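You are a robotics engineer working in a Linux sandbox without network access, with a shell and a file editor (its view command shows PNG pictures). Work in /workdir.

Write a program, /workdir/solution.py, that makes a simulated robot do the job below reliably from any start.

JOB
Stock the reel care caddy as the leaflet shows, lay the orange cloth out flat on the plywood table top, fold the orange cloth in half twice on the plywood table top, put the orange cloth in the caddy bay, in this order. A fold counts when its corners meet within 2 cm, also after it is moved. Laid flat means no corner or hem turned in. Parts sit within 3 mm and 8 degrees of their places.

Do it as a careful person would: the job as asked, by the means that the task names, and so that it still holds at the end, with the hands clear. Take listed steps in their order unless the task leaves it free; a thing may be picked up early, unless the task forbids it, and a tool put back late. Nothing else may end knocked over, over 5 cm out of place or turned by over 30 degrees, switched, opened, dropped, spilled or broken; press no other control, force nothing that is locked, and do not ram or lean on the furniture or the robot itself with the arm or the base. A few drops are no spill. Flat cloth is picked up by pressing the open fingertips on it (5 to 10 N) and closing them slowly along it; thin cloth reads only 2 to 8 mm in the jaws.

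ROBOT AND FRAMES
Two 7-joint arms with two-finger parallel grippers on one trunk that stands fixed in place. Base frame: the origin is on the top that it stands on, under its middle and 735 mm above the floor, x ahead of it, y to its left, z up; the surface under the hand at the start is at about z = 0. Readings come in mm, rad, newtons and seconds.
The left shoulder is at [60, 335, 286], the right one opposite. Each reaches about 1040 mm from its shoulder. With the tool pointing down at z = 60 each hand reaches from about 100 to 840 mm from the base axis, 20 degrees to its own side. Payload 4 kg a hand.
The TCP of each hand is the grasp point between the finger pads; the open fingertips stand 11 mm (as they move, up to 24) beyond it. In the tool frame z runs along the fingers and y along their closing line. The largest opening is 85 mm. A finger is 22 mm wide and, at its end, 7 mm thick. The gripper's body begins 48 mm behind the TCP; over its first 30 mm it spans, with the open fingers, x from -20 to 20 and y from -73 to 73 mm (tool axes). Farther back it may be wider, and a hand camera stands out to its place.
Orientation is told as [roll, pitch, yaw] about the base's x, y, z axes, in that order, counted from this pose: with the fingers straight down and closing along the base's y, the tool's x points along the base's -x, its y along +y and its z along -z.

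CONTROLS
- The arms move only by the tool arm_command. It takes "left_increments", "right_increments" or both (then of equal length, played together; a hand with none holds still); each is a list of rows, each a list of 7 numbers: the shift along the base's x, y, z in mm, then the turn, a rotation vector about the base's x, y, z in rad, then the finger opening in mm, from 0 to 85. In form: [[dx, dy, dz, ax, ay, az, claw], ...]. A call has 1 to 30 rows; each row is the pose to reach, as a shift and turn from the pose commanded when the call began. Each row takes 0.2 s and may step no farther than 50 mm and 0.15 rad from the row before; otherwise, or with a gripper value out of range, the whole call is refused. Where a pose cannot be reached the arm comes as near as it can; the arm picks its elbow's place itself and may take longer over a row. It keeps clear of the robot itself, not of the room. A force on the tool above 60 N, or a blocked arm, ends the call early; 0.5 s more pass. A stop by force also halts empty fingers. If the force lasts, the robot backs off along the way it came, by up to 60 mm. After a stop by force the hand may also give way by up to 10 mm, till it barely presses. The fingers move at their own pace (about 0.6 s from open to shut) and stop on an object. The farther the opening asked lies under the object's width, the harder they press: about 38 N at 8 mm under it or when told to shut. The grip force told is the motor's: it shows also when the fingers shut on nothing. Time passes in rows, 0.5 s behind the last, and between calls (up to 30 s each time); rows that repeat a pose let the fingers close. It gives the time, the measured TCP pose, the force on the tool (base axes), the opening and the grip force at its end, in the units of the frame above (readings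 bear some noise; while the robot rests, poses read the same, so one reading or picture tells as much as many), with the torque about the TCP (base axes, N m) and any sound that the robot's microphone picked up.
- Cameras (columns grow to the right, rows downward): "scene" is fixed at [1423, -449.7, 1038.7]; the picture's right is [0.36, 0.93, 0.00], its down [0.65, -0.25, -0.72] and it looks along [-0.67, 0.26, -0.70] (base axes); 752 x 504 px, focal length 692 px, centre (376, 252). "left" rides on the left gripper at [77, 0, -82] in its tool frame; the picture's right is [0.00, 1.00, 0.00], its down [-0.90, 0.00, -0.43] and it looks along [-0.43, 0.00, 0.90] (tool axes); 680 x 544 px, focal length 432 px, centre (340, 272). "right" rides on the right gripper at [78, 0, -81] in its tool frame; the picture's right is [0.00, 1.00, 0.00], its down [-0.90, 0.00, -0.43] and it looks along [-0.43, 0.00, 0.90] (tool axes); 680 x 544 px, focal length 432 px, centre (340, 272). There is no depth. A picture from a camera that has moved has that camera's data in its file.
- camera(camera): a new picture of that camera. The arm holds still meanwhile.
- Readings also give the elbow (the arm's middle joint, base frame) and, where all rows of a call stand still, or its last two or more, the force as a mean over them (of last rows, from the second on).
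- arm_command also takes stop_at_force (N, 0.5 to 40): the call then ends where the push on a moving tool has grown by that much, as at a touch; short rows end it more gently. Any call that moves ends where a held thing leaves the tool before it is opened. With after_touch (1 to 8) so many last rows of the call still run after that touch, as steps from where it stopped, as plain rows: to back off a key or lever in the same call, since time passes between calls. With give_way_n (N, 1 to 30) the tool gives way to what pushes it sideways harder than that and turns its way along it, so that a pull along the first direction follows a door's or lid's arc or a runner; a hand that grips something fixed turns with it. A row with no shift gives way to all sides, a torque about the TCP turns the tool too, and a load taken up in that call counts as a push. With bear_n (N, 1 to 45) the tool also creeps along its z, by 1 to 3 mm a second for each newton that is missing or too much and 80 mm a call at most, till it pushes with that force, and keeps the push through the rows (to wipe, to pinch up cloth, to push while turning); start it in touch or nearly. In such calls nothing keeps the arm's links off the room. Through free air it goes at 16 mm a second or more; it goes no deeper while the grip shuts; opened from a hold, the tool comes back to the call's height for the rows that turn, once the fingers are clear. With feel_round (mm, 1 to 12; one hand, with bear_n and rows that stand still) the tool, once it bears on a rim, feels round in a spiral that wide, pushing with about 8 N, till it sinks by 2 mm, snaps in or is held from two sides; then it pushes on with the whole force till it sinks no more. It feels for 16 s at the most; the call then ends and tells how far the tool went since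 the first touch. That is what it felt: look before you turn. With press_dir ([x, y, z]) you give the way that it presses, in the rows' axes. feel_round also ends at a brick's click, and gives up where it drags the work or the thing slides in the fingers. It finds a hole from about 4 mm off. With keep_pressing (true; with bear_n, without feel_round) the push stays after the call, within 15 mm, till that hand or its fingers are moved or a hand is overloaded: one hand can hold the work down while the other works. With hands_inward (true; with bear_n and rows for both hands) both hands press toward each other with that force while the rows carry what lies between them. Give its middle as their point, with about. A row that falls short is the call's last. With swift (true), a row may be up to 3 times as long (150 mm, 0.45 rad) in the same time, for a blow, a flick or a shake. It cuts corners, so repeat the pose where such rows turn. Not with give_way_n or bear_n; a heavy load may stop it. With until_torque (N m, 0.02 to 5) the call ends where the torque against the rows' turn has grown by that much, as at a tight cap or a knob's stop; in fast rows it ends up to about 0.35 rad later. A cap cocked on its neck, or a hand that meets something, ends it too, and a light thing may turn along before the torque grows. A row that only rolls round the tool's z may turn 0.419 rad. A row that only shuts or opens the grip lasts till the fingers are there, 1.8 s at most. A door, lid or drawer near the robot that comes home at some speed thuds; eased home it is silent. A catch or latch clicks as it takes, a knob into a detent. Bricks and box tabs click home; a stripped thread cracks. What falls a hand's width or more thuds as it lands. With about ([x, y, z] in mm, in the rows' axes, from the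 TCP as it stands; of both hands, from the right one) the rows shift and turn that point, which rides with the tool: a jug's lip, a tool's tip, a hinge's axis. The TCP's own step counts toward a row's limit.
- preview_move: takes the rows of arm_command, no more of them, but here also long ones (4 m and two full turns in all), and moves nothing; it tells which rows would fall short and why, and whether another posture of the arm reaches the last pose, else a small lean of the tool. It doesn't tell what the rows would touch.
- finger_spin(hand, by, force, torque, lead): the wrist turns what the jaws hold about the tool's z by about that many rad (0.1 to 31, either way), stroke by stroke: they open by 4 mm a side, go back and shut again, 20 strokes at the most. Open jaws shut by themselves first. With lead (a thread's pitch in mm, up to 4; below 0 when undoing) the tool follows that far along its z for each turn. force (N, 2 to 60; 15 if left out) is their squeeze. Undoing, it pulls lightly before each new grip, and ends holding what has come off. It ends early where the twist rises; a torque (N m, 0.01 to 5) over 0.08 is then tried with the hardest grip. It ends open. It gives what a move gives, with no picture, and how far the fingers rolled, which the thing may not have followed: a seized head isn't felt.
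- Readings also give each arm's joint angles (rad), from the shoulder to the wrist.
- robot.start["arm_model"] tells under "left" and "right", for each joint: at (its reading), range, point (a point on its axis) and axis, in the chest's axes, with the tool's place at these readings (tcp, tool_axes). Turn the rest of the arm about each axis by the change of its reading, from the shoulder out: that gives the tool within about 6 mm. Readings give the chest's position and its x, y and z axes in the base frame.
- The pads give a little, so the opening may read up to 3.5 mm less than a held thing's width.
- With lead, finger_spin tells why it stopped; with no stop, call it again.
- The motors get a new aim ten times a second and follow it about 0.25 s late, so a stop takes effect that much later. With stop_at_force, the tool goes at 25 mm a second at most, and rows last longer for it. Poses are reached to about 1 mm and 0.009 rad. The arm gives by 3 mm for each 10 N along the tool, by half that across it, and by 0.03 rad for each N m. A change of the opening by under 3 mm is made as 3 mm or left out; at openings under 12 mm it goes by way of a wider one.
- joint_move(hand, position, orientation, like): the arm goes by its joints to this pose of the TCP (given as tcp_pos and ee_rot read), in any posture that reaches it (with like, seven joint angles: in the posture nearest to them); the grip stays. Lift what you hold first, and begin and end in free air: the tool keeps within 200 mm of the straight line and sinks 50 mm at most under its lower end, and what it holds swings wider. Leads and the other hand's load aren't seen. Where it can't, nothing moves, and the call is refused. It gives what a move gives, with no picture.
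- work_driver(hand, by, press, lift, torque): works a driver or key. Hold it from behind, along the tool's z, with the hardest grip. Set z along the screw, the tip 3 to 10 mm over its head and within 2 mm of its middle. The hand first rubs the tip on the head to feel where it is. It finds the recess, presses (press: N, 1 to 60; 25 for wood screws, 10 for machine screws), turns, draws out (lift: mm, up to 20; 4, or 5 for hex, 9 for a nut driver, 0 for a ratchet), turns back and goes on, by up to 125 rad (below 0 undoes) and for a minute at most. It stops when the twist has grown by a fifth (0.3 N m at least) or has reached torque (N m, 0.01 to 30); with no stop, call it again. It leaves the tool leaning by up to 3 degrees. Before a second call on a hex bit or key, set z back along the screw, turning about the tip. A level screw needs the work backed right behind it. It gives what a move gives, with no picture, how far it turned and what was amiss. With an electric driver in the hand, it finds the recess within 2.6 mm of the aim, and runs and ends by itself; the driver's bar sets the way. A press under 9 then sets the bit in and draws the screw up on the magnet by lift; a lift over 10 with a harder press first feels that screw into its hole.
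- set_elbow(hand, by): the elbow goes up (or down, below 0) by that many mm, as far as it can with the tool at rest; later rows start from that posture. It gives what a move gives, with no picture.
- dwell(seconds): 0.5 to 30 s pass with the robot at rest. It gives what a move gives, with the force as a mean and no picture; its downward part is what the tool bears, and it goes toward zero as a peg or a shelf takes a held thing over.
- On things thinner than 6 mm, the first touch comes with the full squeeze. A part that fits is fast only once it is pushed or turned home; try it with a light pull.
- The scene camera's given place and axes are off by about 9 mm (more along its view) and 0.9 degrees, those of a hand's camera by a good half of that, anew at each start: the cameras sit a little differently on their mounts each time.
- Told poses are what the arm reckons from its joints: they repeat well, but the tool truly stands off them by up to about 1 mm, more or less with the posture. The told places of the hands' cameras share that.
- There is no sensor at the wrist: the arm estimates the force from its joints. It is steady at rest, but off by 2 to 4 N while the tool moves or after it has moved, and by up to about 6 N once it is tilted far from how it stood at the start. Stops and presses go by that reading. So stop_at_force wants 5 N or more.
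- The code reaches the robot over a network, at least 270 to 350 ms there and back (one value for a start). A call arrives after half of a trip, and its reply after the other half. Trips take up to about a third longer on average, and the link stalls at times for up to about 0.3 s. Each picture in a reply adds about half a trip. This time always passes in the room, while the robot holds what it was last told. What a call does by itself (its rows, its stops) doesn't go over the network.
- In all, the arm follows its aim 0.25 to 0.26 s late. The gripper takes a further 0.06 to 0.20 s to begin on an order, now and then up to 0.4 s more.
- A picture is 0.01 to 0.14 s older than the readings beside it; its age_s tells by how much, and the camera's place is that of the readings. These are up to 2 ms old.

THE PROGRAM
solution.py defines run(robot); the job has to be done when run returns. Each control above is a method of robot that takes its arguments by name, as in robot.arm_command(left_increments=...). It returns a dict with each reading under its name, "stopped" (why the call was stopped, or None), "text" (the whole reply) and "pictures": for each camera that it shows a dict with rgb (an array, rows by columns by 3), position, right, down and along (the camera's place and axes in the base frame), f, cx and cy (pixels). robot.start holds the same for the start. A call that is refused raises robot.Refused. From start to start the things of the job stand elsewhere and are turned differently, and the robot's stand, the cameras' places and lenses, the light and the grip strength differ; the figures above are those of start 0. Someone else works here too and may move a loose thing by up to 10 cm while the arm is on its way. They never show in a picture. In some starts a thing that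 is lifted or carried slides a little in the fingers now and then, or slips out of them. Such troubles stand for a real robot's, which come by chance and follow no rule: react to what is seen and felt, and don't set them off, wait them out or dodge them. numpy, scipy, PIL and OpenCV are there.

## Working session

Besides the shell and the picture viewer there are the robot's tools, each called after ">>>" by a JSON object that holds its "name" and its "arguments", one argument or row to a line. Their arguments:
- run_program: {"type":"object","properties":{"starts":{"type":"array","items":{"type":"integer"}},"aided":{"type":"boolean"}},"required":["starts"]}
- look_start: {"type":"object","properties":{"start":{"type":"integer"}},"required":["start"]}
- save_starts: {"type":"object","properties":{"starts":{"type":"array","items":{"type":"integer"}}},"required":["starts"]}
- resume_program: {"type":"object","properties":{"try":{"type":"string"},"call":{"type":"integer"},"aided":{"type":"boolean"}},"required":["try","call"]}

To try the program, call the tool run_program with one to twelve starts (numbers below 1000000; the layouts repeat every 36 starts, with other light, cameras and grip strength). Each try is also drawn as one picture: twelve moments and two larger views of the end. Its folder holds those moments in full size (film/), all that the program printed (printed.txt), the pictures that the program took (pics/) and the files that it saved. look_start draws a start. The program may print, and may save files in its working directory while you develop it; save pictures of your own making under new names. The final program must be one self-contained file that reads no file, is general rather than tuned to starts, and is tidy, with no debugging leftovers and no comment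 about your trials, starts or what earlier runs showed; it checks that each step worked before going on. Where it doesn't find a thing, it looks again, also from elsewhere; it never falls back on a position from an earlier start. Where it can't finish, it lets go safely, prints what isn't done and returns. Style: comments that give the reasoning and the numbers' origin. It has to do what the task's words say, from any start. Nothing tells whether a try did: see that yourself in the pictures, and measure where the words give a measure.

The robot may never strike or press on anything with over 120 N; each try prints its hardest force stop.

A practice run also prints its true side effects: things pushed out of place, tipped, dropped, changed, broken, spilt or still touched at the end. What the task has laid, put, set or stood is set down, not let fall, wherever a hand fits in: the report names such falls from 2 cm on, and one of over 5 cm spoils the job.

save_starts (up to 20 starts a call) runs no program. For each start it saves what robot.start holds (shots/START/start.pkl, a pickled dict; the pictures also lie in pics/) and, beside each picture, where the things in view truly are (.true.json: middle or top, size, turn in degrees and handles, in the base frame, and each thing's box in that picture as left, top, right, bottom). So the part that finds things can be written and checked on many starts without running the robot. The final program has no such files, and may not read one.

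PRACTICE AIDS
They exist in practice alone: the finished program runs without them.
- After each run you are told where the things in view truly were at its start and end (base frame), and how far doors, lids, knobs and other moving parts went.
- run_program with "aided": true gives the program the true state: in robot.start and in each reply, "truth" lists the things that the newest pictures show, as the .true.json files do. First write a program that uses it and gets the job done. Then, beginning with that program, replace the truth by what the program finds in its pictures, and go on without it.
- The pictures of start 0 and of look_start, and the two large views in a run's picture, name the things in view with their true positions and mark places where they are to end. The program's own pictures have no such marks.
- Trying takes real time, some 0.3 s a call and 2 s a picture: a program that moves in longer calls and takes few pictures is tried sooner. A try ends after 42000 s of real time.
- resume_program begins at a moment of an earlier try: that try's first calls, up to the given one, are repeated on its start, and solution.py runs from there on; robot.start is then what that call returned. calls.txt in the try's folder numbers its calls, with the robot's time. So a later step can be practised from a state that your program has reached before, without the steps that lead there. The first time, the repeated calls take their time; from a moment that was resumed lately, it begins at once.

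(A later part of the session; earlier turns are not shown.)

```bash
cd /workdir; cat src/50_bench.py; cat dev/x8.py dev/hook.py dev/build.sh
```

```text
# --------------------------------------------------------------------------- the bench

# The hand as balls in the tool frame (x, y, z, radius): knuckles, body, camera, wrist.
HAND_BALLS = np.array([[0, 0, -8, 16], [0, 38, -50, 28], [0, -38, -50, 28], [-12, 0, -100, 45],
                       [75, 0, -97, 32], [55, 22, -152, 35], [55, -22, -152, 35],
                       [0, 0, -160, 48], [0, 0, -230, 52], [0, 0, -310, 66]], float)
UPPER_ARM, FOREARM = 421.0, 314.0
LEAFLET_WIDTH, LEAFLET_HEIGHT, LEAFLET_SLOPE = 420.0, 265.0, np.radians(60)
TALLEST = 95.0          # top of the tallest container in the caddy
WALLS = np.array([at(-CADDY_HALF, 0), at(CADDY_HALF, RACK_Z)])
RACK = np.array([[HOLE_U[0] - 20, HOLE_V - 20, 0], [HOLE_U[-1] + 8, HOLE_V + 20, TALLEST]])
CELL = 5.0
BEND = 1.93             # of the wrist; its joint allows 2.04
TWIST = 2.65            # of the camera from the far side; the last joint allows 3.05


def forearm_of(hand, wrist):
    """From the wrist to the elbow, with the elbow up."""
    span, along = min(dist(wrist, SHOULDER[hand]), LONGEST), unit(wrist - SHOULDER[hand])
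    back = (span ** 2 + FOREARM ** 2 - UPPER_ARM ** 2) / (2 * span)
    return unit(UP - along * along[2]) * np.sqrt(max(FOREARM ** 2 - back ** 2, 0)) - along * back


def wrist_bend(hand, pose):
    return np.arccos(np.clip(-unit(forearm_of(hand, wrist_of(pose))) @ axes_of(pose)[:, 2], -1, 1))


def twist(hand, pose):
    return abs(wrap(pose[3] - heading(outward(hand, pose))))


def can_take(hand, pose):
    """Whether the pose is in reach, with the last two joints well off their stops."""
    wrist = wrist_of(pose)
    return bool(SHORTEST <= dist(wrist, SHOULDER[hand]) <= LONGEST + 1
                and np.hypot(*(wrist - SHOULDER[hand])[:2]) > 160
                and np.hypot(*wrist[:2]) > 150                         # off the trunk
                and wrist_bend(hand, pose) < BEND and twist(hand, pose) < TWIST)


def overlook(hand, spot, height, short=0.13):
    """A pose whose camera sees the spot from that height, as nearly from above as it can."""
    way = outward(hand, at(spot, 0))
    for back in sorted(range(-200, 600, 20), key=lambda b: abs(b - height / 10)):
        # Aiming short by that angle puts the spot in the half of the picture free of fingers.
        pose = pose_at((0, 0, 0), heading(way), way * (CAMERA_PITCH + np.arctan2(back, height) - short))
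        pose[:3] = at(spot, height) - back * way - axes_of(pose) @ CAMERA
        wrist = wrist_of(pose)
        # Not over the first joint, nor with the wrist straight: the elbow would swing aside.
        if (SHORTEST + 15 < dist(wrist, SHOULDER[hand]) <= LONGEST and (wrist - SHOULDER[hand]) @ way > 160
                and wrist_bend(hand, pose) > 0.4):
            return pose
    return None


def arm_balls(hand, pose):
    """Centres and radii of balls that enclose the hand and the forearm, out to the elbow."""
    centres = pose[:3] + HAND_BALLS[:, :3] @ axes_of(pose).T
    forearm = centres[-1] + np.outer([0.25, 0.5, 0.75, 1], forearm_of(hand, centres[-1]))
    return np.vstack([centres, forearm]), np.append(HAND_BALLS[:, 3], [55.0] * 4)


def swung_arm(hand, pose):
    """Centres of balls along the arm, with the elbow as far to either side as it may stray in
    one move: by 25 degrees, or by up to 85 where the wrist is nearly straight."""
    shoulder, wrist = SHOULDER[hand], wrist_of(pose)
    swing = unit(wrist - shoulder) * np.clip(1.8 - 2.5 * wrist_bend(hand, pose), 0.45, 1.5)
    upper, shares = wrist + forearm_of(hand, wrist) - shoulder, np.array([[0.0], [0.2], [0.4], [0.6]])
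    elbows = [shoulder + cv2.Rodrigues(side * swing)[0] @ upper for side in (-1, 1)]
    return np.vstack([elbow + shares * (end - elbow) for elbow in elbows for end in (shoulder, wrist)])


def gap_between(poses):
    """The least distance between the two arms at these poses."""
    def whole_arm(hand):
        centres, radii = arm_balls(hand, poses[hand])
        upper = centres[-1] + np.outer([0.2, 0.4, 0.6, 0.8, 1], SHOULDER[hand] - centres[-1])
        return np.vstack([centres, upper]), np.append(radii, [65.0] * 5)

    (a, ra), (b, rb) = map(whole_arm, HANDS)
    return (np.linalg.norm(a[:, None] - b, axis=2) - ra[:, None] - rb).min()


def outside_box(points, low, high):
    return np.linalg.norm(np.maximum(np.maximum(low - points, points - high), 0), axis=-1)


class Bench:
    """What the pictures have shown of the table: caddy, leaflet and the free top."""

    def __init__(self):
        self.caddy = {}       # by hand: each arm's reckoning is about 1 mm off the other's
        self.white = {}       # by hand: the labels' colour in that camera
        self.cells = grid((500, -100), (750, 850), CELL, 0)
        self.top = np.zeros(self.cells.shape[:2], bool)
        self.room = None      # distance of each cell from the border of the free top
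        self.leaflet = None   # its two ends in u and its foot in v
        self.edge = None      # a point on the table's edge in front of the bay, and the way in

    def frame(self):
        return np.mean(list(self.caddy.values()), 0)

    def behind_the_rack(self, hand):
        """Whether that arm has to reach past the leaflet."""
        return from_base(self.frame(), SHOULDER[hand])[1] > 0

    def add_view(self, hand, view):
        """Plywood and cloth are warmer than the labels; the floor and the leaflet are not."""
        pixels = view.project(self.cells)
        tones = cv2.GaussianBlur(view.sample(view.tones(self.white[hand]), pixels), (0, 0), 1)
        warm = (tones[..., 0] + tones[..., 1] > 0.13) & (tones[..., 2] > -1.3) & view.sees(pixels)
        warm = cv2.morphologyEx(warm.astype(np.uint8), cv2.MORPH_OPEN, np.ones((5, 5), np.uint8))
        labels = cv2.connectedComponents(warm, connectivity=4)[1]
        self.top |= (labels == np.bincount(labels[warm > 0], minlength=1).argmax()) & (warm > 0)
        self.map_room()
        self.find_edge(hand, view)

    def map_room(self):
        local = from_base(self.frame(), self.cells)[..., :2]
        caddy = (np.abs(local) < CADDY_HALF).all(-1)
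        free = binary_fill_holes(self.top | caddy) & ~caddy
        self.room = CELL * (distance_transform_edt(free) - distance_transform_edt(~free))
        # The leaflet is what covers the top behind the rack; its ends are sought from outside.
        def first_covered(u, v):
            line = np.column_stack(np.broadcast_arrays(u, v, 0))
            return line[(self.room_at(to_base(self.frame(), line)) < 0).argmax()]

        foot = min(first_covered(u, np.arange(150, 400, CELL))[1] for u in (-80, -40, 0, 40))
        # Its brown drawings can pass for the top, so this is done at several depths.
        first, last = (side * max(abs(first_covered(side * np.arange(400, 0, -CELL), foot + depth)[0])
                                  for depth in (60, 100, 140)) for side in (-1, 1))
        # Where the top beside it wasn't seen, its width tells the end. It may stand a little askew.
        first, last = (max(first, min(last, LEAFLET_WIDTH / 2) - LEAFLET_WIDTH - 15),
                       min(last, max(first, -LEAFLET_WIDTH / 2) + LEAFLET_WIDTH + 55))
        self.leaflet = first, last, foot - 15
        self.room = np.minimum(self.room, outside_box(local, (first, foot), (last, foot + 200)) - CELL / 2)

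    def find_edge(self, hand, view):
        """Fit a line to the table's edge in front of the bay, if the view shows enough of it."""
        rays = to_base(self.frame(), grid((200, -400), (400, 200), 1, 0).transpose(1, 0, 2)[::10])
        pixels = view.project(rays)
        seen, warm = view.sees(pixels), view.sample(view.tones(self.white[hand]), pixels)[..., :2].sum(-1)
        table = warm[seen & (self.room_at(rays) > 20)]
        if len(table) < 1000:
            return
        # The edge is the steepest rise from the floor to the plywood, where no cloth lies on it.
        plywood = np.percentile(table, 20)
        rise = gaussian_filter1d(np.minimum(warm, plywood), 2, axis=1, order=1)
        rise *= ~maximum_filter1d(~seen | (warm > plywood + 0.4), 25, axis=1)
        marks = rays[np.arange(len(rays)), rise.argmax(1)][rise.max(1) > 0.02]
        lines = [np.abs(np.cross(marks - a, unit(b - a))[:, 2]) < 1.5
                 for a, b in itertools.combinations(marks[::2], 2)]
        if lines and max(map(np.sum, lines)) > 14:
            middle, along, _ = fit_line(marks[max(lines, key=np.sum)])
            if along @ toward(self.frame()[2]) > 0.8:
                self.edge = middle, np.cross(UP, along)

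    def overhang(self, points):
        return (self.edge[0] - points) @ self.edge[1]

    def shift_caddy(self, hand, pose):
        change = pose - self.caddy[hand]
        self.caddy = {hand: old + change for hand, old in self.caddy.items()}

    def check_caddy(self, hand, view):
        """Correct the caddy's pose by a few mm from a close view; False if it isn't there."""
        share, pose, _ = fit_rack(view, self.caddy[hand])
        if share > 0.1:
            self.shift_caddy(hand, pose)
        return share > 0.1

    def follow_caddy(self, hand, view, least=0.4):
        """Find the caddy anew in a view from above: it stands loose, and someone may move it."""
        for half, spread in ((180, 0.05), (300, 0.6)):
            share, pose, _ = refind_rack(view, self.caddy[hand], half, spread)
            if share > least:
                self.shift_caddy(hand, pose)
                self.map_room()
                return True
        return False

    def room_at(self, points):
        """How far these points lie inside the free top; below zero outside it."""
        index = (np.asarray(points)[..., 1::-1] - self.cells[0, 0, 1::-1]) / CELL
        room = map_coordinates(self.room, index.reshape(-1, 2).T, order=1, mode="nearest")
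        return room.reshape(index.shape[:-1])

    def cloth_room(self, points):
        """The same for the cloth, which also keeps off the robot's feet."""
        feet = [np.linalg.norm((points - foot)[..., :2], axis=-1) for foot in SHOULDER.values()]
        return np.minimum.reduce([self.room_at(points), points[..., 0] - 120, *np.subtract(feet, 130)])

    def sliding_room(self, points):
        """The same for cloth that may jut over the front edge."""
        return self.cloth_room(points + np.maximum(self.overhang(points) + 90, 0)[..., None] * self.edge[1])

    def over_tall_things(self, points):
        """Whether cloth that hangs at these points would brush the rack or the leaflet."""
        local = from_base(self.frame(), points) * [1, 1, 0]
        first, last, foot = self.leaflet
        return min(outside_box(local, *box).min()
                   for box in (RACK, ([first, foot, 0], [last, foot + 250, 0]))) < 5

    def clearance(self, hand, pose, tallest_in_bay=0.0):
        """How far the arm keeps off the caddy, what stands in it and the leaflet."""
        (centres, radii), swung = arm_balls(hand, pose), swung_arm(hand, pose)
        local = from_base(self.frame(), np.vstack([centres, swung]))
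        radii = np.append(radii, [46.0] * len(swung))
        u, v, z = local.T
        first, last, foot = self.leaflet or (-400, 400, CADDY_HALF[1])
        face = (foot - v) * np.sin(LEAFLET_SLOPE) + z * np.cos(LEAFLET_SLOPE)
        aside = np.maximum(first - u, u - last)
        front = np.maximum(face, z - LEAFLET_HEIGHT)
        leaflet = np.where((aside > 0) & (front > 0), np.hypot(aside, front),
                           np.maximum(aside, front))
        walls = outside_box(local, WALLS[0], at(WALLS[1], max(RACK_Z, tallest_in_bay)))
        return (np.minimum.reduce([leaflet, walls, outside_box(local, *RACK)]) - radii).min()


def route(bench, hand, start, goal, lowest):
    """Up, across and down to the goal, crossing no lower than lowest and clear of the bench."""
    for z in np.arange(lowest, 451, 30):
        ends = [reaching(hand, changed(pose, z=max(pose[2], z))) for pose in (start, goal)]
        ends[0][3] = ends[1][3] + wrap(ends[0][3] - ends[1][3])
        if all(bench.clearance(hand, pose, TALLEST) > 15 for pose in np.linspace(*ends, 12)[1:-1]):
            break
    return [changed(ends[0], opening=start[6]), ends[1], goal]


def travel(rig, bench, hand, goal, lowest=130.0):
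    return rig.go(hand, *route(bench, hand, rig.pose(hand), goal, lowest))


def travel_both(rig, bench, goals, afresh=False):
    """Bring both empty hands to their goals: at once, in turn, or with one parked meanwhile."""
    def ways(plan):
        now = {hand: rig.pose(hand) for hand in HANDS}
        for stage in plan:
            yield {hand: unwound(hand, [now[hand], *(route(bench, hand, now[hand], stage[hand], 130)
                                                     if hand in stage else [now[hand]] * 3)])
                   for hand in HANDS}
            now.update(stage)

    def gap(plan):
        return min(gap_between({hand: way[k] + t * (way[k + 1] - way[k]) for hand, way in stage.items()})
                   for stage in ways(plan) for k in range(3) for t in (0.2, 0.4, 0.6, 0.8))

    for hand in HANDS:   # all plans count on raised elbows
        rig.raise_elbow(hand)
    in_turn = [[{hand: goals[hand]} for hand in order] for order in (HANDS, HANDS[::-1])]
    plans = [[goals], *in_turn, *([{hand: parking(hand) for hand in plan[1]}, *plan] for plan in in_turn)]
    for stage in list(ways(next((plan for plan in plans if gap(plan) > 5), max(plans[1:], key=gap)))):
        moving = {hand: way[1:] for hand, way in stage.items() if np.ptp(way, axis=0).max() > 0.01}
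        if moving:
            rig.move(moving)
    if all(dist(rig.pose(hand)[:3], goals[hand][:3]) < 10 for hand in HANDS):
        return True
    if afresh:
        return False
    unwind_both(rig)   # a joint has met its stop, or one arm the other
    return travel_both(rig, bench, goals, True)


def unwind_both(rig):
    rig.move({hand: [reaching(hand, changed(rig.pose(hand), z=450))] for hand in HANDS})
    for hand in HANDS * 2:
        if dist(rig.pose(hand)[:3], parking(hand)[:3]) > 20 or abs(rig.read[hand + "_joint angles"][2]) > 0.6:
            rig.unwind(hand)


def park(rig, bench, hand):
    if dist(rig.pose(hand)[:3], parking(hand)[:3]) > 20:
        travel(rig, bench, hand, parking(hand))


def above(hand, p, turned=0.0):
    """Fingers down over the point, the camera turned by so much from the far side."""
    return reaching(hand, pose_at(p, heading(outward(hand, p)) + turned))


def find_caddy(rig, bench, hand):
    """Look over the table, spot by spot, till the rack shows; gives the caddy's rough pose."""
    for spot in ((400, -80), (400, 200), (400, -380), (700, 150), (700, -300)):
        pose = overlook(hand, spot, 560)
        if pose is None:
            continue
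        travel(rig, bench, hand, pose) if bench.caddy else rig.go(hand, pose)
        view = rig.look(hand)
        share, caddy, edges = fit_rack(
            view, find_rack(view, spot, 450, np.radians(np.arange(0, 360, 3)))[1], True)
        if share > 0.45:
            return caddy, (view, edges)
    raise Trouble("the caddy wasn't found")


def calibrate(rig, bench, hand):
    """Find the caddy, and from views of its rack the camera's true mount.

    Turning the hand tells the mount's shift from the caddy's, moving it tells their turns apart.
    """
    caddy, overview = find_caddy(rig, bench, hand)
    sightings = [overview]
    for u, z, turned in ((70, 260, -1.2), (0, 320, 0), (-70, 240, 1.2), (-60, 300, 0.6),
                         (60, 260, -0.6), (0, 250, 0)):
        rig.go(hand, above(hand, to_base(caddy, (u, 60, z)), turned))
        rig.wait(0.5)
        view = rig.look(hand)
        share, _, edges = refind_rack(view, caddy, 180, 0.05, True)
        if share > 0.45:
            sightings.append((view, edges))
        if len(sightings) >= 4:
            pose, mount, misfits = fit_mount(sightings, caddy)
            if max(misfits) < 0.5:   # pixels
                rig.mount[hand], bench.caddy[hand] = mount, pose
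                bench.white[hand] = label_white(overview[0].place(mount), pose)
                bench.add_view(hand, overview[0])
                return
            del sightings[int(np.argmax(misfits))]
    raise Trouble(f"the {hand} camera couldn't be calibrated on the caddy")


def nearer_hand(p):
    return min(HANDS, key=lambda hand: dist(p[:2], SHOULDER[hand][:2]))


def other(hand):
    return HANDS[hand == "left"]


def survey(rig):
    """Calibrate both cameras and map the table round the caddy."""
    bench = Bench()
    unwind_both(rig)
    for hand in HANDS:
        calibrate(rig, bench, hand)
        for u, v in itertools.product((-400, 400), (-170, 170)):
            spot = to_base(bench.caddy[hand], (u, v, 0))
            pose = overlook(hand, spot, 600)
            if spot[0] > 250 and nearer_hand(spot) == hand and pose is not None:
                travel(rig, bench, hand, pose)
                bench.add_view(hand, rig.look(hand))
        park(rig, bench, hand)
    return bench


import json
def ev(kind, **k):
    print('EV', json.dumps(dict(kind=kind, n=PROXY.n, t=round(RIG.read['clock']), **k), default=lambda x: np.round(x, 2).tolist()))
def cloth_now():
    t = PROXY.truth.get('orange cloth') or {}
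    return dict(own=t.get('own_corners'), open=t.get('lies_open'), top=t.get('top_z'))
class TimeUp(BaseException): pass
LIMIT = 1100
def wrapm(owner, name, after, before=None):
    f = owner[name] if isinstance(owner, dict) else getattr(owner, name)
    def g(*a, **k):
        if before: before(*a, **k)
        r = f(*a, **k)
        try: after(r, *a, **k)
        except Exception: traceback.print_exc(file=sys.stdout)
        return r
    owner.__setitem__(name, g) if isinstance(owner, dict) else setattr(owner, name, g)
def in_time(*a, **k):
    if RIG.read['clock'] > LIMIT: raise TimeUp()
_ri = Rig.__init__
def _rinit(self, robot):
    global RIG
    RIG = self; _ri(self, robot)
Rig.__init__ = _rinit
wrapm(Handling, 'look', lambda ol, *a, **k: ev('look', area=ol.area / SIDE ** 2, whole=bool(ol.whole), quad=ol.quad()[:, :2], **cloth_now()))
def _plans(r, self, outline, flip):
    if r: c, poses, lane, way = r[0]; over = HemHold(poses, outline.centre).turns_over(lane); print("NOTE spread", round(c, 2), [(fingertip(q)[:2].round(), round(np.degrees(wrap(q[3] - Hold(poses).heading - np.pi / 2, np.pi)))) for q in poses.values()], lane, "over %.1f" % over)
wrapm(Spreading, 'spread_plans', _plans, in_time)
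wrapm(Spreading, 'drag', lambda r, *a: print('NOTE drag'))
wrapm(Spreading, 'stretch', lambda r, s, hold, *a: print('NOTE stretch', round(hold.span), a))
wrapm(Spreading, 'sweep', lambda r, s, p, inward, short: print("NOTE sweep", p[:2].round(), short))
wrapm(Spreading, 'tidy', lambda r, *a: ev('tidied', says=bool(r.is_flat()), faults=[(f[0][:2], f[2]) for f in a[0].faults(r)], **cloth_now()))
wrapm(Handling, 'pinch', lambda r, s, poses, *a: print('NOTE pinch', bool(r), [round(RIG.width(h), 1) for h in poses], [q.round(2).tolist() for q in poses.values()]))
wrapm(Handling, 'slide', lambda r, *a: print('NOTE slid', r and (r[0][:, :2].round().tolist(), round(r[1], 2))))
wrapm(Folding, 'pat', lambda r, s, q, n: print('NOTE pat', n))
def _carried(r, s, hold, places):
    if isinstance(hold, HemHold): print('NOTE landing', [RIG.pose(h).round(2).tolist() for h in HANDS])
    if isinstance(hold, RidgeHold):
        RIG.robot.camera(camera='scene'); ev('landed', lane=[*places[-1][0][:2], places[-1][1]], w=[RIG.width(h) for h in HANDS], **cloth_now())
wrapm(Handling, 'lower', _carried)
def _follow(s, ways, step):
    if len(ways) == 1 and step == 18: print('NOTE clamped', RIG.width(next(iter(ways))))
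wrapm(Handling, 'follow', lambda *a: None, _follow)
wrapm(Spreading, 'spread', lambda r, s, ol, flip: print('NOTE laid', flip, s.doubled))
wrapm(Folding, 'to_the_edge', lambda r, s, *a: print('NOTE edge', r and (s.bench.overhang(r[0][:2]), r[1], r[2][-1], r[3][-1]), s.bench.edge))
wrapm(Folding, 'by_the_faces', lambda r, *a: print('NOTE faces', r))
wrapm(globals(), 'well_folded', lambda r, ol, L, *a: ev('folded', ok=bool(r), L=L, excess=ol.excess(L, SIDE / 2), area=ol.area / SIDE ** 2, **cloth_now()))
wrapm(Folding, 'first_fold', lambda r, *a: ev('fold1', ok=bool(r)))
wrapm(Folding, 'second_fold', lambda r, *a: ev('fold2', ok=bool(r)))
wrapm(Folding, 'stow', lambda r, *a: ev('stowed', ok=bool(r), **cloth_now()))
wrapm(Bench, 'follow_caddy', lambda r, *a: print('follow_caddy', r))
def dev_run(robot):
    rig, steps = Rig(robot), list(STEPS); bench = survey(rig); ev('surveyed')
    try: Stocking(rig, bench).stock(); ev('stocked')
    except Exception: traceback.print_exc(file=sys.stdout); ev('stockfail'); let_go_safely(rig)
    save_state(rig, bench)
    try: put_cloth_away(rig, bench, steps); ev('done')
    except TimeUp: ev('timeup')
    finally: save_state(rig, bench, 'state_end.pkl')
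    travel_both(rig, bench, {hand: parking(hand) for hand in HANDS})


# ======================= dev harness
import sys, os, time, pickle, traceback
np.set_printoptions(precision=2, suppress=True, linewidth=200)
class _Proxy:
    def __init__(s, robot):
        s.r, s.start, s.Refused, s.n, s.np, s.t0 = robot, robot.start, robot.Refused, 0, 0, time.time(); s.truth = {}
        s.keep(robot.start)
    def keep(s, rep):
        for t in rep.get('truth') or []: s.truth[t['name']] = t
    def __getattr__(s, name):
        f = getattr(s.r, name)
        def call(**kw):
            s.n += 1
            try: rep = f(**kw)
            except s.Refused as e:
                print('  #REFUSED', name, e); s.n -= 1; raise
            s.keep(rep)
            if name == 'camera':
                cam = kw['camera']; s.last = rep['pictures'][cam]; pic = dict(s.last); s.np += 1
                pic['truth'] = rep.get('truth'); pic['cam'] = cam; pic['read'] = {k: v for k, v in rep.items() if k not in ('pictures', 'truth')}
                pic['rgb'] = cv2.imencode('.jpg', np.ascontiguousarray(pic['rgb']), [1, 97, cv2.IMWRITE_JPEG_SAMPLING_FACTOR, 0x111111])[1]
                pickle.dump(pic, open('c%03d.pkl' % s.n, 'wb')); print('  #%d picture %s' % (s.n, cam))
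            elif name != 'preview_move':
                hands = [h for h in HANDS if h + '_increments' in kw or kw.get('hand') == h] or []
                opts = {k: v for k, v in kw.items() if 'increments' not in k and k not in ('hand', 'position', 'orientation', 'like')}
                o = '  #%d %.0fs/%.0fr %s %s' % (s.n, rep.get('clock', 0), time.time() - s.t0, name if name != 'arm_command' else '', opts or '')
                for h in hands:
                    o += ' | %s %s F%s w%.1f g%.0f q3,5,6,7 %s ez%d' % (h[0], np.round(rep[h + '_tcp_pos'], 1), np.round(rep[h + '_force']).astype(int), rep[h + '_gripper_width'], rep[h + '_grip_force'], np.round(np.array(rep[h + '_joint angles'])[[2, 4, 5, 6]], 1), rep[h + '_elbow'][2])
                if rep.get('stopped'): o += ' STOP: ' + rep['stopped'][:110]
                for l in rep.get('text', '').split('\n'):
                    if any(w in l.lower() for w in ('sound', 'heard', 'thud', 'short', 'felt', 'note')): o += ' TXT: ' + l[:160]
                print(o)
            return rep
        return call
_run = run
def run(robot):
    global PROXY
    out = sys.stdout; sys.stdout = open('log.txt', 'w', buffering=1); PROXY = _Proxy(robot)
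    try: (dev_run if 'dev_run' in globals() else _run)(PROXY)
    except Exception:
        traceback.print_exc(file=sys.stdout); print(traceback.format_exc()[-300:], file=out)
    sys.stdout = out
def save_state(rig, bench, name='state.pkl'):
    pickle.dump(dict(mount=rig.mount, bench=vars(bench)), open(name, 'wb'))
def load_state(rig, path):
    d = pickle.load(open(path, 'rb')); rig.mount = d['mount']; bench = Bench(); vars(bench).update(d['bench']); return bench
_survey = survey
def survey(rig):
    bench = _survey(rig); save_state(rig, bench)
    print('survey', bench.caddy, bench.leaflet, rig.mount)
    return bench
def _show(x):
    if isinstance(x, Sighting): return 'S(%s %s %.2f)' % (np.round(x.foot, 1), np.round(x.axis, 2), x.score)
    if isinstance(x, Part): return x.name
    if isinstance(x, (float, np.floating)): return '%.2f' % x
    if isinstance(x, (tuple, list)): return '(' + ', '.join(map(_show, x[:6])) + ')'
    if isinstance(x, np.ndarray): return str(np.round(x, 2)) if x.size < 13 else 'arr'
    if isinstance(x, (str, int, bool, np.bool_, type(None))): return str(x)
    return '.'
def trace(owner, name, args=True):
    f = owner[name] if isinstance(owner, dict) else getattr(owner, name)
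    def g(*a, **k):
        t = time.process_time(); r = f(*a, **k)
        print('%s(%s) -> %s [%.1fs]' % (name, ', '.join(x for x in map(_show, a) if x not in ('.', 'arr')) if args else '', _show(r), time.process_time() - t)); return r
    owner.__setitem__(name, g) if isinstance(owner, dict) else setattr(owner, name, g)
for _n in ('find_in_grip', 'fit_freely', 'find_standing', 'find_lying', 'in_its_hole'): trace(globals(), _n)
for _n in ('take', 'insert', 'stand_at'): trace(Stocking, _n)
_fr = fit_rack
def fit_rack(view, pose, free_height=False):
    r = _fr(view, pose, free_height); print('fit_rack %.2f' % r[0], np.round((r[1] - pose) * [1, 1, 100], 2)); return r
#!/bin/bash
# build.sh [dev experiment file]: without 'final', the dev harness is appended
cd /workdir
if [ "$1" == final ]; then cat src/*.py > solution.py; else cat src/*.py dev/hook.py $@ > solution.py; fi
python3 -c "import solution" && rm -rf __pycache__ && wc -l solution.py
```

```bash
cd /workdir; ls -t tmp | head -20; ls -t dev | head -20; cat dev/x9.py; cat dev/x10.py; cat dev/load.py; cat dev/dry2.py; cat dev/sub.py
```

```text
a.py
src_054
v.jpg
src_053
e7.py
p.txt
e6.py
m31.txt
m33.txt
m24.txt
m15.txt
m7.txt
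m6.txt
m4.txt
m5.txt
m2.txt
m3.txt
m0.txt
m1.txt
e5.py
f1.py
g6.py
x10.py
x9.py
f2.py
zh.py
pz.py
x8.py
hc.py
dry2.py
g5.py
cg.py
fl.py
sw.py
tk2.py
tk.py
lf.py
ev2.py
mock.py
sub.py

def own():
    RIG.robot.camera(camera='scene'); return np.array(PROXY.truth['orange cloth']['own_corners'])
def show(tag):
    o = own(); t = PROXY.truth['orange cloth']; print('NOTE', tag, o.astype(int).tolist(), t['lies_open'], t['top_z'], np.linalg.norm(o - np.roll(o, -1, 0), axis=1).round()); return o
def pair(F, spot, height, tag, base=60):
    hand, v = F.view_of(spot, height, 0.1); n = PROXY.n; p = RIG.pose(hand)
    RIG.go(hand, changed(p, by=at(axes_of(p)[:, 1], 0) * base)); RIG.look(hand); print('NOTE pair', tag, n, PROXY.n)
def begin(robot, run):
    rig = Rig(robot); bench = load_state(rig, '/workdir/runs/%s/state_end.pkl' % run)
    for h in HANDS: rig.note(robot.dwell(seconds=0.5)); break
    return rig, bench, Folding(rig, bench)
def dev_run(robot):
    rig, bench, F = begin(robot, '053_start18'); o = show('flat'); F.spot = at(o.mean(0), 0)
    q = F.look().quad(); pair(F, F.spot, 520, 'whole', 90); k = np.linalg.norm(q - o[1], axis=1).argmin(); c = at(q[k], 0); inward = unit(at(q.mean(0) - c, 0))
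    pair(F, c + inward * 20, 220, 'corner')
    hand = nearer_hand(c)
    for back in (40, 27, 14, 5):
        p = c + inward * back
        for far in np.arange(0, 1, 0.1):
            pose = touching(at(p, 1), heading(outward(hand, p)), outward(hand, p) * far, 0)
            if workable(bench, {hand: changed(pose, by=UP * 40)}): break
        if back == 40: F.alone(hand, changed(pose, by=40 * UP))
        rig.go(hand, changed(pose, by=4 * UP), changed(pose, by=3 * UP), step=12)
        rig.go(hand, *[rig.pose(hand)] * 14, bear_n=30, press_dir=[0, 0, -1])
        rig.go(hand, changed(pose, by=4 * UP))
    rig.go(hand, changed(pose, by=50 * UP)); show('ironed')
    for back in (30, 24):
        _, hand, pose = cheapest((cost, h, pose) for h in HANDS for cost, pose in pinch_poses(bench, h, [Spot(0, c + inward * back, heading(inward))]))[0]
        if F.pinch({hand: pose}): show('pinched'); F.smooth_out([hand])
        show('after pinch %d' % back); pair(F, c + inward * 20, 220, 'corner')
import glob,pickle,time,os,sys
for f in sorted(glob.glob('/workdir/src/[1-8]*.py')): exec(compile(open(f).read(),f,'exec'))
np.set_printoptions(precision=2,suppress=True,linewidth=190)
def pic_of(path):
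    p=pickle.load(open(path,'rb'))
    if p['rgb'].ndim<3: p['rgb']=cv2.imdecode(p['rgb'],1)
    return p
def state_of(d):
    s=pickle.load(open(d+'/state.pkl','rb')); b=Bench(); vars(b).update(s['bench']); return s['mount'],b
def view_of(d,n):
    m,b=state_of(d); p=pic_of(f'{d}/c{n:03d}.pkl'); return View(p,m.get(p['cam'],np.zeros(6))),p,b
sys.path.insert(0,'/workdir/dev')
from mont import mont
"""dry2.py start...: the cloth pipeline against a mock robot and a kinematic cloth"""
exec(open('/workdir/dev/mock.py').read())
exec(open('/workdir/dev/maps.py').read().split('\n',1)[1])
exec(open('/workdir/src/90_run.py').read())
_rep=Mock.rep
def rep(s):
    r=_rep(s)
    for h in HANDS: r[h+'_elbow']=[0,0,900]; r[h+'_joint angles']=[0]*7; r[h+'_gripper_width']=max(s.w[h],4.5)
    return r
Mock.rep=rep
G={}
def draw(q,c): poly(G['b'],G['im'],q,c,1)
def timed(owner,name):
    f=owner[name] if isinstance(owner,dict) else getattr(owner,name)
    def g(*a,**k):
        t=time.process_time(); c=G['m'].clock; r=f(*a,**k); print('  %s cpu %.1f sim %.0f'%(name,time.process_time()-t,G['m'].clock-c), '-> None' if r is None and name[0]!='_' else ''); return r
    owner.__setitem__(name,g) if isinstance(owner,dict) else setattr(owner,name,g)
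def view_of_(self,spot,height,short=0.2):
    hand=nearer_hand(spot)
    for height in range(height,601,40):
        pose=overlook(hand,spot,height,short)
        if pose is not None and self.bench.clearance(hand,pose)>15 and self.alone(hand,pose): return None
    print('!! no view of',spot)
Handling.view_of=view_of_
def look(self,height=560):
    ol=polygon(np.array([at(p,2) for p in G['q']])); self.spot=ol.centre; self.view_of(self.spot,height); return ol
Handling.look=look
_ti=Outline.turned_in
def ti(self):
    r=_ti(self)
    if r==[] and G['spreads']<int(os.environ.get('N',1)): return [(self.quad()[0],unit(self.centre-self.quad()[0]),24)]
    return r
Outline.turned_in=ti
rng=np.random.default_rng(int(os.environ.get('SEED',0)))
def jitter(q,mm,rad): c=q.mean(0); return (q-c)@turn(rng.normal(0,rad)).T+c+at(rng.normal(0,mm,2),0)
_lay=Spreading.lay
def lay(self,hold,way,lane):
    _lay(self,hold,way,lane); G['spreads']+=1; q=laid_quad(lane,SPREAD)
    if self.doubled: q[:2]+=lane.trail*45
    G['q']=jitter(q,6,0.04); draw(G['q'],(0,140,255)); print('  laid',lane,self.doubled, 'lead %.2f awk %.1f'%(hold.lead(lane),hold.awkwardness(lane,SPREAD)))
Spreading.lay=lay
_fp=fold_plan
def fold_plan(*a):
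    G['plan']=r=_fp(*a); return r
_pinch=Handling.pinch
def pinch(self,poses,kind=Hold):
    r=_pinch(self,poses,kind); print('  pinch',list(poses.values()))
    if kind is RidgeHold: lane=G['plan'][1]; G['q']=jitter(laid_quad(lane,FOLD),3,0.02); draw(G['q'],(0,160,0)); print('  fold lane',lane)
    return r
Handling.pinch=pinch
_slide=Handling.slide
def slide(self,jobs):
    r=_slide(self,jobs)
    if r: G['q']=jitter(r[0],2.5,0.03); draw(G['q'],(255,0,255)); print('  slid to',r[0].mean(0),'turn %.2f'%r[1])
    return r
Handling.slide=slide
_sp=slide_plan
def slide_plan(b,jobs):
    r=_sp(b,jobs)
    if r: cv2.polylines(G['im'],[np.array([px(b,p[:3]) for p in r[1]])],False,(255,0,255),1); print('  slide',r[0],len(r[1]),'lean %.2f'%max(np.hypot(*p[4:6]) for p in r[1]))
    return r
_bf=Folding.by_the_faces
def bf(self,quads,then,th):
    r=_bf(self,quads,then,th); q=G['q']
    if r:
        G['q']=rectangle(q[:2].mean(0)+axis_of(q)*SIDE/2,axis_of(q),SIDE/2,SIDE/2) if then is folding_over else to_base(self.bench.frame(),rectangle(at(BAY_MIDDLE-[77,0],0),toward(0),155,155)); draw(G['q'],(255,0,0))
    return r
Folding.by_the_faces=bf
_te=Folding.to_the_edge
def te(self,*a):
    r=_te(self,*a)
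    if r: print('  clamp',r[1],'take',r[2][-1],'end',r[3][-1],'loose',self.loose); cv2.polylines(G['im'],[np.array([px(self.bench,p[:3]) for p in r[2]+r[3]+r[4]])],False,(0,0,0),1)
    return r
Folding.to_the_edge=te
_mv=Rig.move
def mv(self,ways,*a,**k):
    for h,w in ways.items():
        for q in w:
            if not can_take(h,q) and os.environ.get('V'): print('!! cannot take',h,q,sys._getframe(1).f_code.co_name,sys._getframe(2).f_code.co_name)
    return _mv(self,ways,*a,**k)
Rig.move=mv
for o,n in ((Folding,'__init__'),(Spreading,'spread_plans'),(Spreading,'drag'),(Spreading,'tidy'),(Folding,'first_fold'),(Folding,'second_fold'),(Folding,'stow'),(globals(),'fold_places'),(globals(),'fold_plan'),(globals(),'edge_places')): timed(o,n)
Rig.raise_elbow=lambda *a:None
PATIENCE=900; ims=[]
for s in sys.argv[1:]:
    d='runs/009_start'+s; mount,b=state_of(d); b.edge=None; print('==',s,b.frame())
    b.edge=to_base(b.frame(),(200,-400,0)),toward(b.frame()[2]+np.pi/2)
    G.update(spreads=0,b=b,im=canvas(b),m=Mock()); rig=Rig(G['m'])
    t=[x for x in pic_of(sorted(glob.glob(d+'/c*.pkl'))[-1])['truth'] if x['name']=='orange cloth']
    c=to_base(b.frame(),(370,-60,0)); G['q']=jitter(rectangle(c-toward(0)*110,toward(0),220,270),30,1.0); draw(G['q'],(80,80,80))
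    steps=list(STEPS)
    try: put_cloth_away(rig,b,steps)
    except Trouble as e: print('TROUBLE',e)
    print('steps left',steps,'clock %.0f'%G['m'].clock,'calls',G['m'].n); ims.append(G['im'])
show(ims)
def sub(path, a, b, n=1):
    path='/workdir/src/'+path if '/' not in path else path
    s=open(path).read(); assert s.count(a)>=1,(path,a); assert n==0 or s.count(a)==n,(a,s.count(a)); open(path,'w').write(s.replace(a,b))
```

```bash
cd /workdir; ls runs/054_start18 | head -50; grep -n "EV\|NOTE\|picture" runs/054_start18/log.txt | cut -c1-260 | head -70; python3 dev/ev2.py '053_start*' -s | cut -c1-250 | head -40
```

```text
c002.pkl
c004.pkl
c006.pkl
c008.pkl
c010.pkl
c012.pkl
c027.pkl
c033.pkl
c037.pkl
c039.pkl
c041.pkl
c047.pkl
c051.pkl
c053.pkl
c055.pkl
calls.txt
film
film.png
log.txt
pics
printed.txt
solution.py
state.pkl
2:  #2 picture scene
3:NOTE flat [[632, 91, 1], [618, -209, 21], [923, -240, 1], [945, 63, 1]] 0.98 21.0 [301. 307. 304. 314.]
5:  #4 picture right
6:EV {"kind": "look", "n": 4, "t": 463, "area": 1.0070551508844954, "whole": true, "quad": [[611.13, -217.42], [919.32, -245.59], [944.65, 65.9], [632.96, 89.35]], "own": [[632.0, 91.0, 1.0], [618.0, -209.0, 21.0], [923.0, -240.0, 1.0], [945.0, 63.0, 1.0]], "o
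8:  #6 picture right
10:  #8 picture right
11:NOTE pair whole 6 8
13:  #10 picture right
15:  #12 picture right
16:NOTE pair corner 10 12
31:  #27 picture scene
32:NOTE ironed [[611, 72, 1], [586, -232, 21], [892, -268, 1], [922, 36, 1]] 0.99 21.0 [306. 309. 305. 313.]
38:NOTE pinch True [2.0] [[634.02, -198.04, 22.92, -0.87, 0.0, 0.0, 40.0]]
39:  #33 picture scene
40:NOTE pinched [[599, 61, 1], [600, -225, 20], [877, -279, 1], [910, 24, 1]] 0.94 24.0 [287. 283. 305. 313.]
44:  #37 picture scene
45:NOTE after pinch 30 [[599, 61, 1], [585, -236, 21], [877, -279, 1], [910, 24, 1]] 0.96 21.0 [298. 296. 305. 313.]
47:  #39 picture right
49:  #41 picture right
50:NOTE pair corner 39 41
56:NOTE pinch True [2.0] [[629.45, -201.91, 22.92, -0.87, 0.0, 0.0, 40.0]]
57:  #47 picture scene
58:NOTE pinched [[595, 56, 1], [597, -228, 21], [874, -282, 1], [906, 21, 1]] 0.94 24.0 [285. 283. 305. 313.]
62:  #51 picture scene
63:NOTE after pinch 24 [[595, 56, 1], [577, -241, 21], [874, -282, 1], [906, 21, 1]] 0.97 21.0 [298. 300. 305. 313.]
65:  #53 picture right
67:  #55 picture right
68:NOTE pair corner 53 55
053_start1: stocked@358 30 (167) (159) s 49 (216) s 96 FLAT@489#185 50 [ok [6,-4,-1,-3,0] G[28,31]] fold1+#216 sl 51 26 [ok [3,2,2,-1,1] G29] fold2+#253 sl 27 sl 27 24 [ok [5,-12,-3,4,4] G94] stowed+#295 done@766
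053_start4: stocked@315 24 (135) (134) s 45 (186) (191) s 75 (219) s 96 w 96 (219) s 98 FLAT@554#221 51 [BAD [13,2,6,0,1] G[13,41]] fold1-#247 51 (233) s 95 FLAT@669#267 52 [BAD [-9,-7,14,23,-2] G[5,64]] fold1-#291 52 (200) s 92 (202) s 97 FLAT@831#3
053_start5: stocked@334 33 (195) (271) s 43 MISS s 44 MISS s 45 (204) s 82 (154) (153) s 82 (230) s 96 w w 98 w w 96 w 95 (221) s 98 w 98 (218) F 79 (203) s 85 (218) s 92 (237) s 93 (219) s 96 w 99 (218) F 82 w 84 MISS F 83 w 83 timeup@1127
053_start7: stocked@304 30 (154) (155) s 45 (290) s 46 (204) s 83 (196) (206) s 79 (186) (184) s 81 (247) s 86 (197) s 97 w 98 FLAT@722#278 sl 98 50 [BAD [2,-1,1,4,0] G[6,28]] fold1-#315 50 (204) s 48 (169) (224) s 53 (216) s 56 (195) (233) s 59 (216
053_start8: stocked@345 24 (175) (178) s 65 slip s 47 slip MISS s 47 (152) 49 DRAG s 43 (296) s 47 (195) (204) s 74 (138) 74 DRAG s 38 (238) s 41 (162) (163) s 92 (204) s 96 w 96 w 96 FLAT@984#370 51 [ok [3,4,9,-4,0] G[14,29]] fold1+#398 sl 50 26 [ok
053_start12: stocked@314 28 (195) (195) s 61 (202) s 80 (134) 80 DRAG s 35 (177) (214) s 71 (196) s 78 (201) s 97 FLAT@671#268 52 [ok [11,-1,5,7,1] G[9,15]] fold1+#292 sl 51 sl 52 27 [ok [7,7,6,3,3] G38] fold2+#328 sl 27 25 [BAD [6,-5,9,6,-5] G54] st
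053_start14: stocked@304 24 (175) (184) s 65 (218) s 97 FLAT@438#191 50 [ok [13,-1,0,0,2] G[7,7]] fold1+#216 sl 51 sl 51 26 [ok [2,2,7,0,-1] G14] fold2+#250 sl 27 25 [ok [7,0,-4,-11,0] G12] stowed+#276 done@661
053_start16: stocked@312 30 (150) (148) s 55 (216) s 80 (217) s 98 FLAT@476#202 50 [ok [6,4,2,2,-1] G[5,11]] fold1+#227 sl 51 26 [ok [8,2,7,3,2] G18] fold2+#257 sl 26 24 [BAD [-3,-14,14,-12,1] G14] stowed-#283 24 (147) 22 DRAG s 17 (94) 20 DRAG s 36 
053_start18: slip stocked@327 30 (158) (158) s 55 (220) s 96 w 98 FLAT@458#194 52 [ok [6,5,11,0,-2] G[6,6]] fold1+#217 sl 51 sl 52 27 [ok [3,2,11,6,0] G29] fold2+#253 sl 27 26 [ok [5,-2,5,0,-2] G30] stowed+#281 done@692
053_start20: slip stocked@368 21 (148) (149) s 50 (140) (141) s 69 MISS s 72 (219) s 83 (152) (151) s 81 (218) s 97 FLAT@684#271 50 [ok [3,3,4,3,-3] G[5,12]] fold1+#296 sl 50 27 [ok [12,2,1,1,-2] G13] fold2+#325 sl 27 26 [ok [7,-4,-2,4,-5] G15] stowe
053_start21: stocked@336 26 (152) (151) s 59 (205) s 82 (218) s 86 (218) s 96 FLAT@558#229 51 [ok [9,3,6,0,2] G[7,8]] fold1+#254 sl 50 27 [ok [5,2,4,-1,0] G11] fold2+#283 sl 26 27 [ok [4,-1,2,5,-2] G11] stowed+#309 done@770
053_start33: stocked@363 31 DRAG s 36 (249) s 50 (184) (187) s 54 (224) s 98 FLAT@618#236 52 [ok [3,2,10,0,1] G[5,10]] fold1+#260 sl 53 sl 53 27 [ok [5,0,4,4,0] G17] fold2+#295 sl 26 sl 26 25 [ok [9,5,-3,0,2] G21] stowed+#327 done@859
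```

```bash
cd /workdir; cat tmp/a.py; cat dev/g6.py; python3 dev/g6.py '05[0-3]_start*' '04[5-9]_start*' 2>&1 | cut -c1-200 | tail -45
```

```text
exec(open('/workdir/dev/load.py').read())
for r in ('053_start18','053_start5','053_start1','053_start33'):
    s=pickle.load(open('runs/%s/state_end.pkl'%r,'rb')); b=Bench(); vars(b).update(s['bench'])
    for L,then in ((SIDE,folding_over),(SIDE/2,into_bay)):
        P=edge_places(b,L,then); print(r,L,[(round(float(c),1),int(from_base(b.frame(),q[:2].mean(0))[0])) for c,q in P])
    m,inw=b.edge; ok=[]
    for u in range(-400,500,20):
        tip=to_base(b.frame(),(u,-402,0)); ok+=[u]*any(all(can_take('right',p) for p in taking(Clamp('right',0,s),tip,inw)) for s in (-1,1))
    print('  yaw 0 reach',ok)
"""flat heights by final role (top, held inner, far inner, bottom) against the result"""
exec(open('/workdir/dev/load.py').read())
import json
rows=[]
for g in sys.argv[1:]:
  for d in sorted(glob.glob('runs/'+g)):
    prev=None; st=None
    for l in open(d+'/log.txt'):
        if l.startswith('EV '):
            e=json.loads(l[3:])
            if e['kind']=='look':
                before,prev=prev,e
                if e.get('own') and e['open']>0.9: flat=np.array(e['own'])
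            if e['kind']=='folded' and e.get('own'):
                o=np.array(e['own'])
                if e['L']>200:
                    st=1; o1=o; p=1 if dist(o[0],o[1])<dist(o[0],o[3]) else 3; A,B=[0,4-p],[p,2]; lo=A if o[A,2].sum()<=o[B,2].sum() else B
                    g1=sorted([int(dist(o[0,:2],o[p,:2])),int(dist(o[2,:2],o[4-p,:2]))]); continue
                q=np.array([at(p,0) for p in prev['quad']]); k=np.linalg.norm(q-o.mean(0),axis=1).argmin(); e1,e2=unit(q[k]-q[k-1]),unit(q[k]-q[(k+1)%4])
                if st==1:
                    ob=np.array(before['own']); moved=np.linalg.norm(o-ob,axis=1); top=np.argsort(moved)[2:]; bot=np.argsort(moved)[:2]
                    order=[*sorted(top,key=lambda i:i not in lo),*sorted(bot,key=lambda i:i in lo)]
                    w=unit((o-ob)[top].mean(0)); a,b=(e1,e2) if e1@w>e2@w else (e2,e1); hand=np.cross(a,b)[2]; st=2
                    rows.append([d[5:].replace('start',''),flat[order,2].astype(int),g1,o[order,2].astype(int),None])
                elif st==2:
                    a,b=(e1,e2) if np.cross(e1,e2)[2]*hand>0 else (e2,e1); st=3
                    P=(o[order]-o[order[3]])@np.column_stack([a,b,UP])+np.outer([1,1,0,0],[3,7-3.5*('053' in d),0])*(d[5:8]<'055')
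                    rows[-1][4]=(int(np.linalg.norm(P[:,None]-P,axis=2).max()),P[:3].round().astype(int).tolist())
for r in sorted(rows,key=lambda r:max(r[1][:2])): print('%-7s flat %-14s f1xy %-9s f2z %-14s bay %s'%(r[0],r[1],r[2],r[3],str(r[4]).replace(', ',',')))
051_0   flat [1 1 1 6]      f1xy [1, 19]   f2z [13 11  3  1]  bay None
051_10  flat [1 1 1 3]      f1xy [2, 4]    f2z [5 4 2 1]      bay (5,[[0,0,5],[0,1,3],[3,0,2]])
051_24  flat [ 1  1 15  2]  f1xy [11, 17]  f2z [14 14 14  1]  bay (26,[[-18,-10,17],[5,-7,11],[-11,-9,16]])
051_3   flat [ 1  1 12  1]  f1xy [3, 13]   f2z [11 10  8  1]  bay (12,[[-1,-4,11],[3,-1,10],[-8,-4,9]])
051_31  flat [ 1  1 15  4]  f1xy [6, 10]   f2z [8 6 5 1]      bay (18,[[4,0,8],[15,1,6],[-3,1,7]])
053_14  flat [1 1 1 1]      f1xy [7, 7]    f2z [6 4 3 2]      bay (13,[[-3,-2,6],[9,-1,2],[-4,-1,2]])
053_21  flat [ 1  1  1 12]  f1xy [7, 8]    f2z [10 11  3  1]  bay (12,[[8,-1,10],[3,4,11],[7,0,5]])
046_8   flat [1 1 1 4]      f1xy [9, 17]   f2z [ 6 13  2  1]  bay (17,[[4,14,7],[9,2,11],[-4,5,0]])
051_15  flat [3 1 2 8]      f1xy [8, 37]   f2z [10  9  4  1]  bay None
052_19  flat [ 3  2 11  4]  f1xy [7, 64]   f2z [ 4 20  2  4]  bay (83,[[-5,6,1],[-9,4,5],[-79,-29,-2]])
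053_16  flat [ 3  1  1 13]  f1xy [5, 10]   f2z [5 3 3 1]      bay (17,[[-2,15,6],[-1,17,4],[0,12,3]])
046_1   flat [4 1 1 1]      f1xy [38, 45]  f2z [7 8 2 1]      bay (56,[[20,10,4],[24,6,4],[-20,-30,1]])
052_28  flat [ 5  1 12  1]  f1xy [8, 13]   f2z [14 13  9  1]  bay (16,[[-8,1,14],[6,-1,10],[-7,-2,10]])
052_15  flat [4 6 1 1]      f1xy [4, 5]    f2z [10  3  3  1]  bay (16,[[-4,-10,13],[7,-7,5],[0,-1,3]])
053_1   flat [6 1 1 1]      f1xy [28, 31]  f2z [26  6  1  1]  bay (96,[[70,59,14],[82,51,1],[74,55,0]])
053_20  flat [3 7 4 1]      f1xy [2, 11]   f2z [9 2 3 1]      bay (13,[[4,-10,8],[4,2,3],[4,-1,1]])
053_33  flat [7 1 1 1]      f1xy [5, 10]   f2z [19  5  4  3]  bay (18,[[-5,-6,17],[0,1,3],[-9,2,1]])
051_13  flat [8 3 6 1]      f1xy [2, 4]    f2z [12  6  4  1]  bay (10,[[-1,0,10],[7,2,5],[-1,-2,3]])
051_17  flat [8 7 1 1]      f1xy [6, 20]   f2z [15  3  3  1]  bay (29,[[-20,18,11],[-10,3,2],[-4,-4,1]])
053_8   flat [ 1  9 18  3]  f1xy [13, 21]  f2z [12  6  9  1]  bay (20,[[-6,-17,11],[3,-4,6],[-13,-3,12]])
051_15  flat [11  1  1  2]  f1xy [2, 5]    f2z [18  7  3  1]  bay (21,[[-9,-7,18],[4,0,7],[-3,0,4]])
045_6   flat [ 1 11 10  1]  f1xy [9, 39]   f2z [16 11  6  2]  bay (14,[[0,-2,7],[-5,6,5],[2,-7,3]])
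052_9   flat [ 4 13  9  2]  f1xy [6, 15]   f2z [14  9 10  1]  bay (197,[[-140,-139,16],[-1,-8,4],[-4,-2,10]])
053_12  flat [ 1 14  4 15]  f1xy [7, 8]    f2z [14  4  6  1]  bay (48,[[7,-1,7],[-24,-37,3],[5,1,7]])
051_2   flat [15 10  1  2]  f1xy [3, 6]    f2z [17  3  3  1]  bay (15,[[2,-5,15],[4,1,2],[2,-8,1]])
053_7   flat [13 16  1  1]  f1xy [7, 45]   f2z [29 10  3  3]  bay (51,[[0,-2,31],[7,3,4],[-34,-28,2]])
053_18  flat [21  1  1  1]  f1xy [6, 6]    f2z [24  4  2  1]  bay (28,[[-14,-2,25],[-2,4,6],[-7,2,3]])
051_9   flat [ 9 26  9  1]  f1xy [4, 10]   f2z [20  5 11  8]  bay (21,[[18,-1,12],[17,-9,-3],[20,-1,4]])
```

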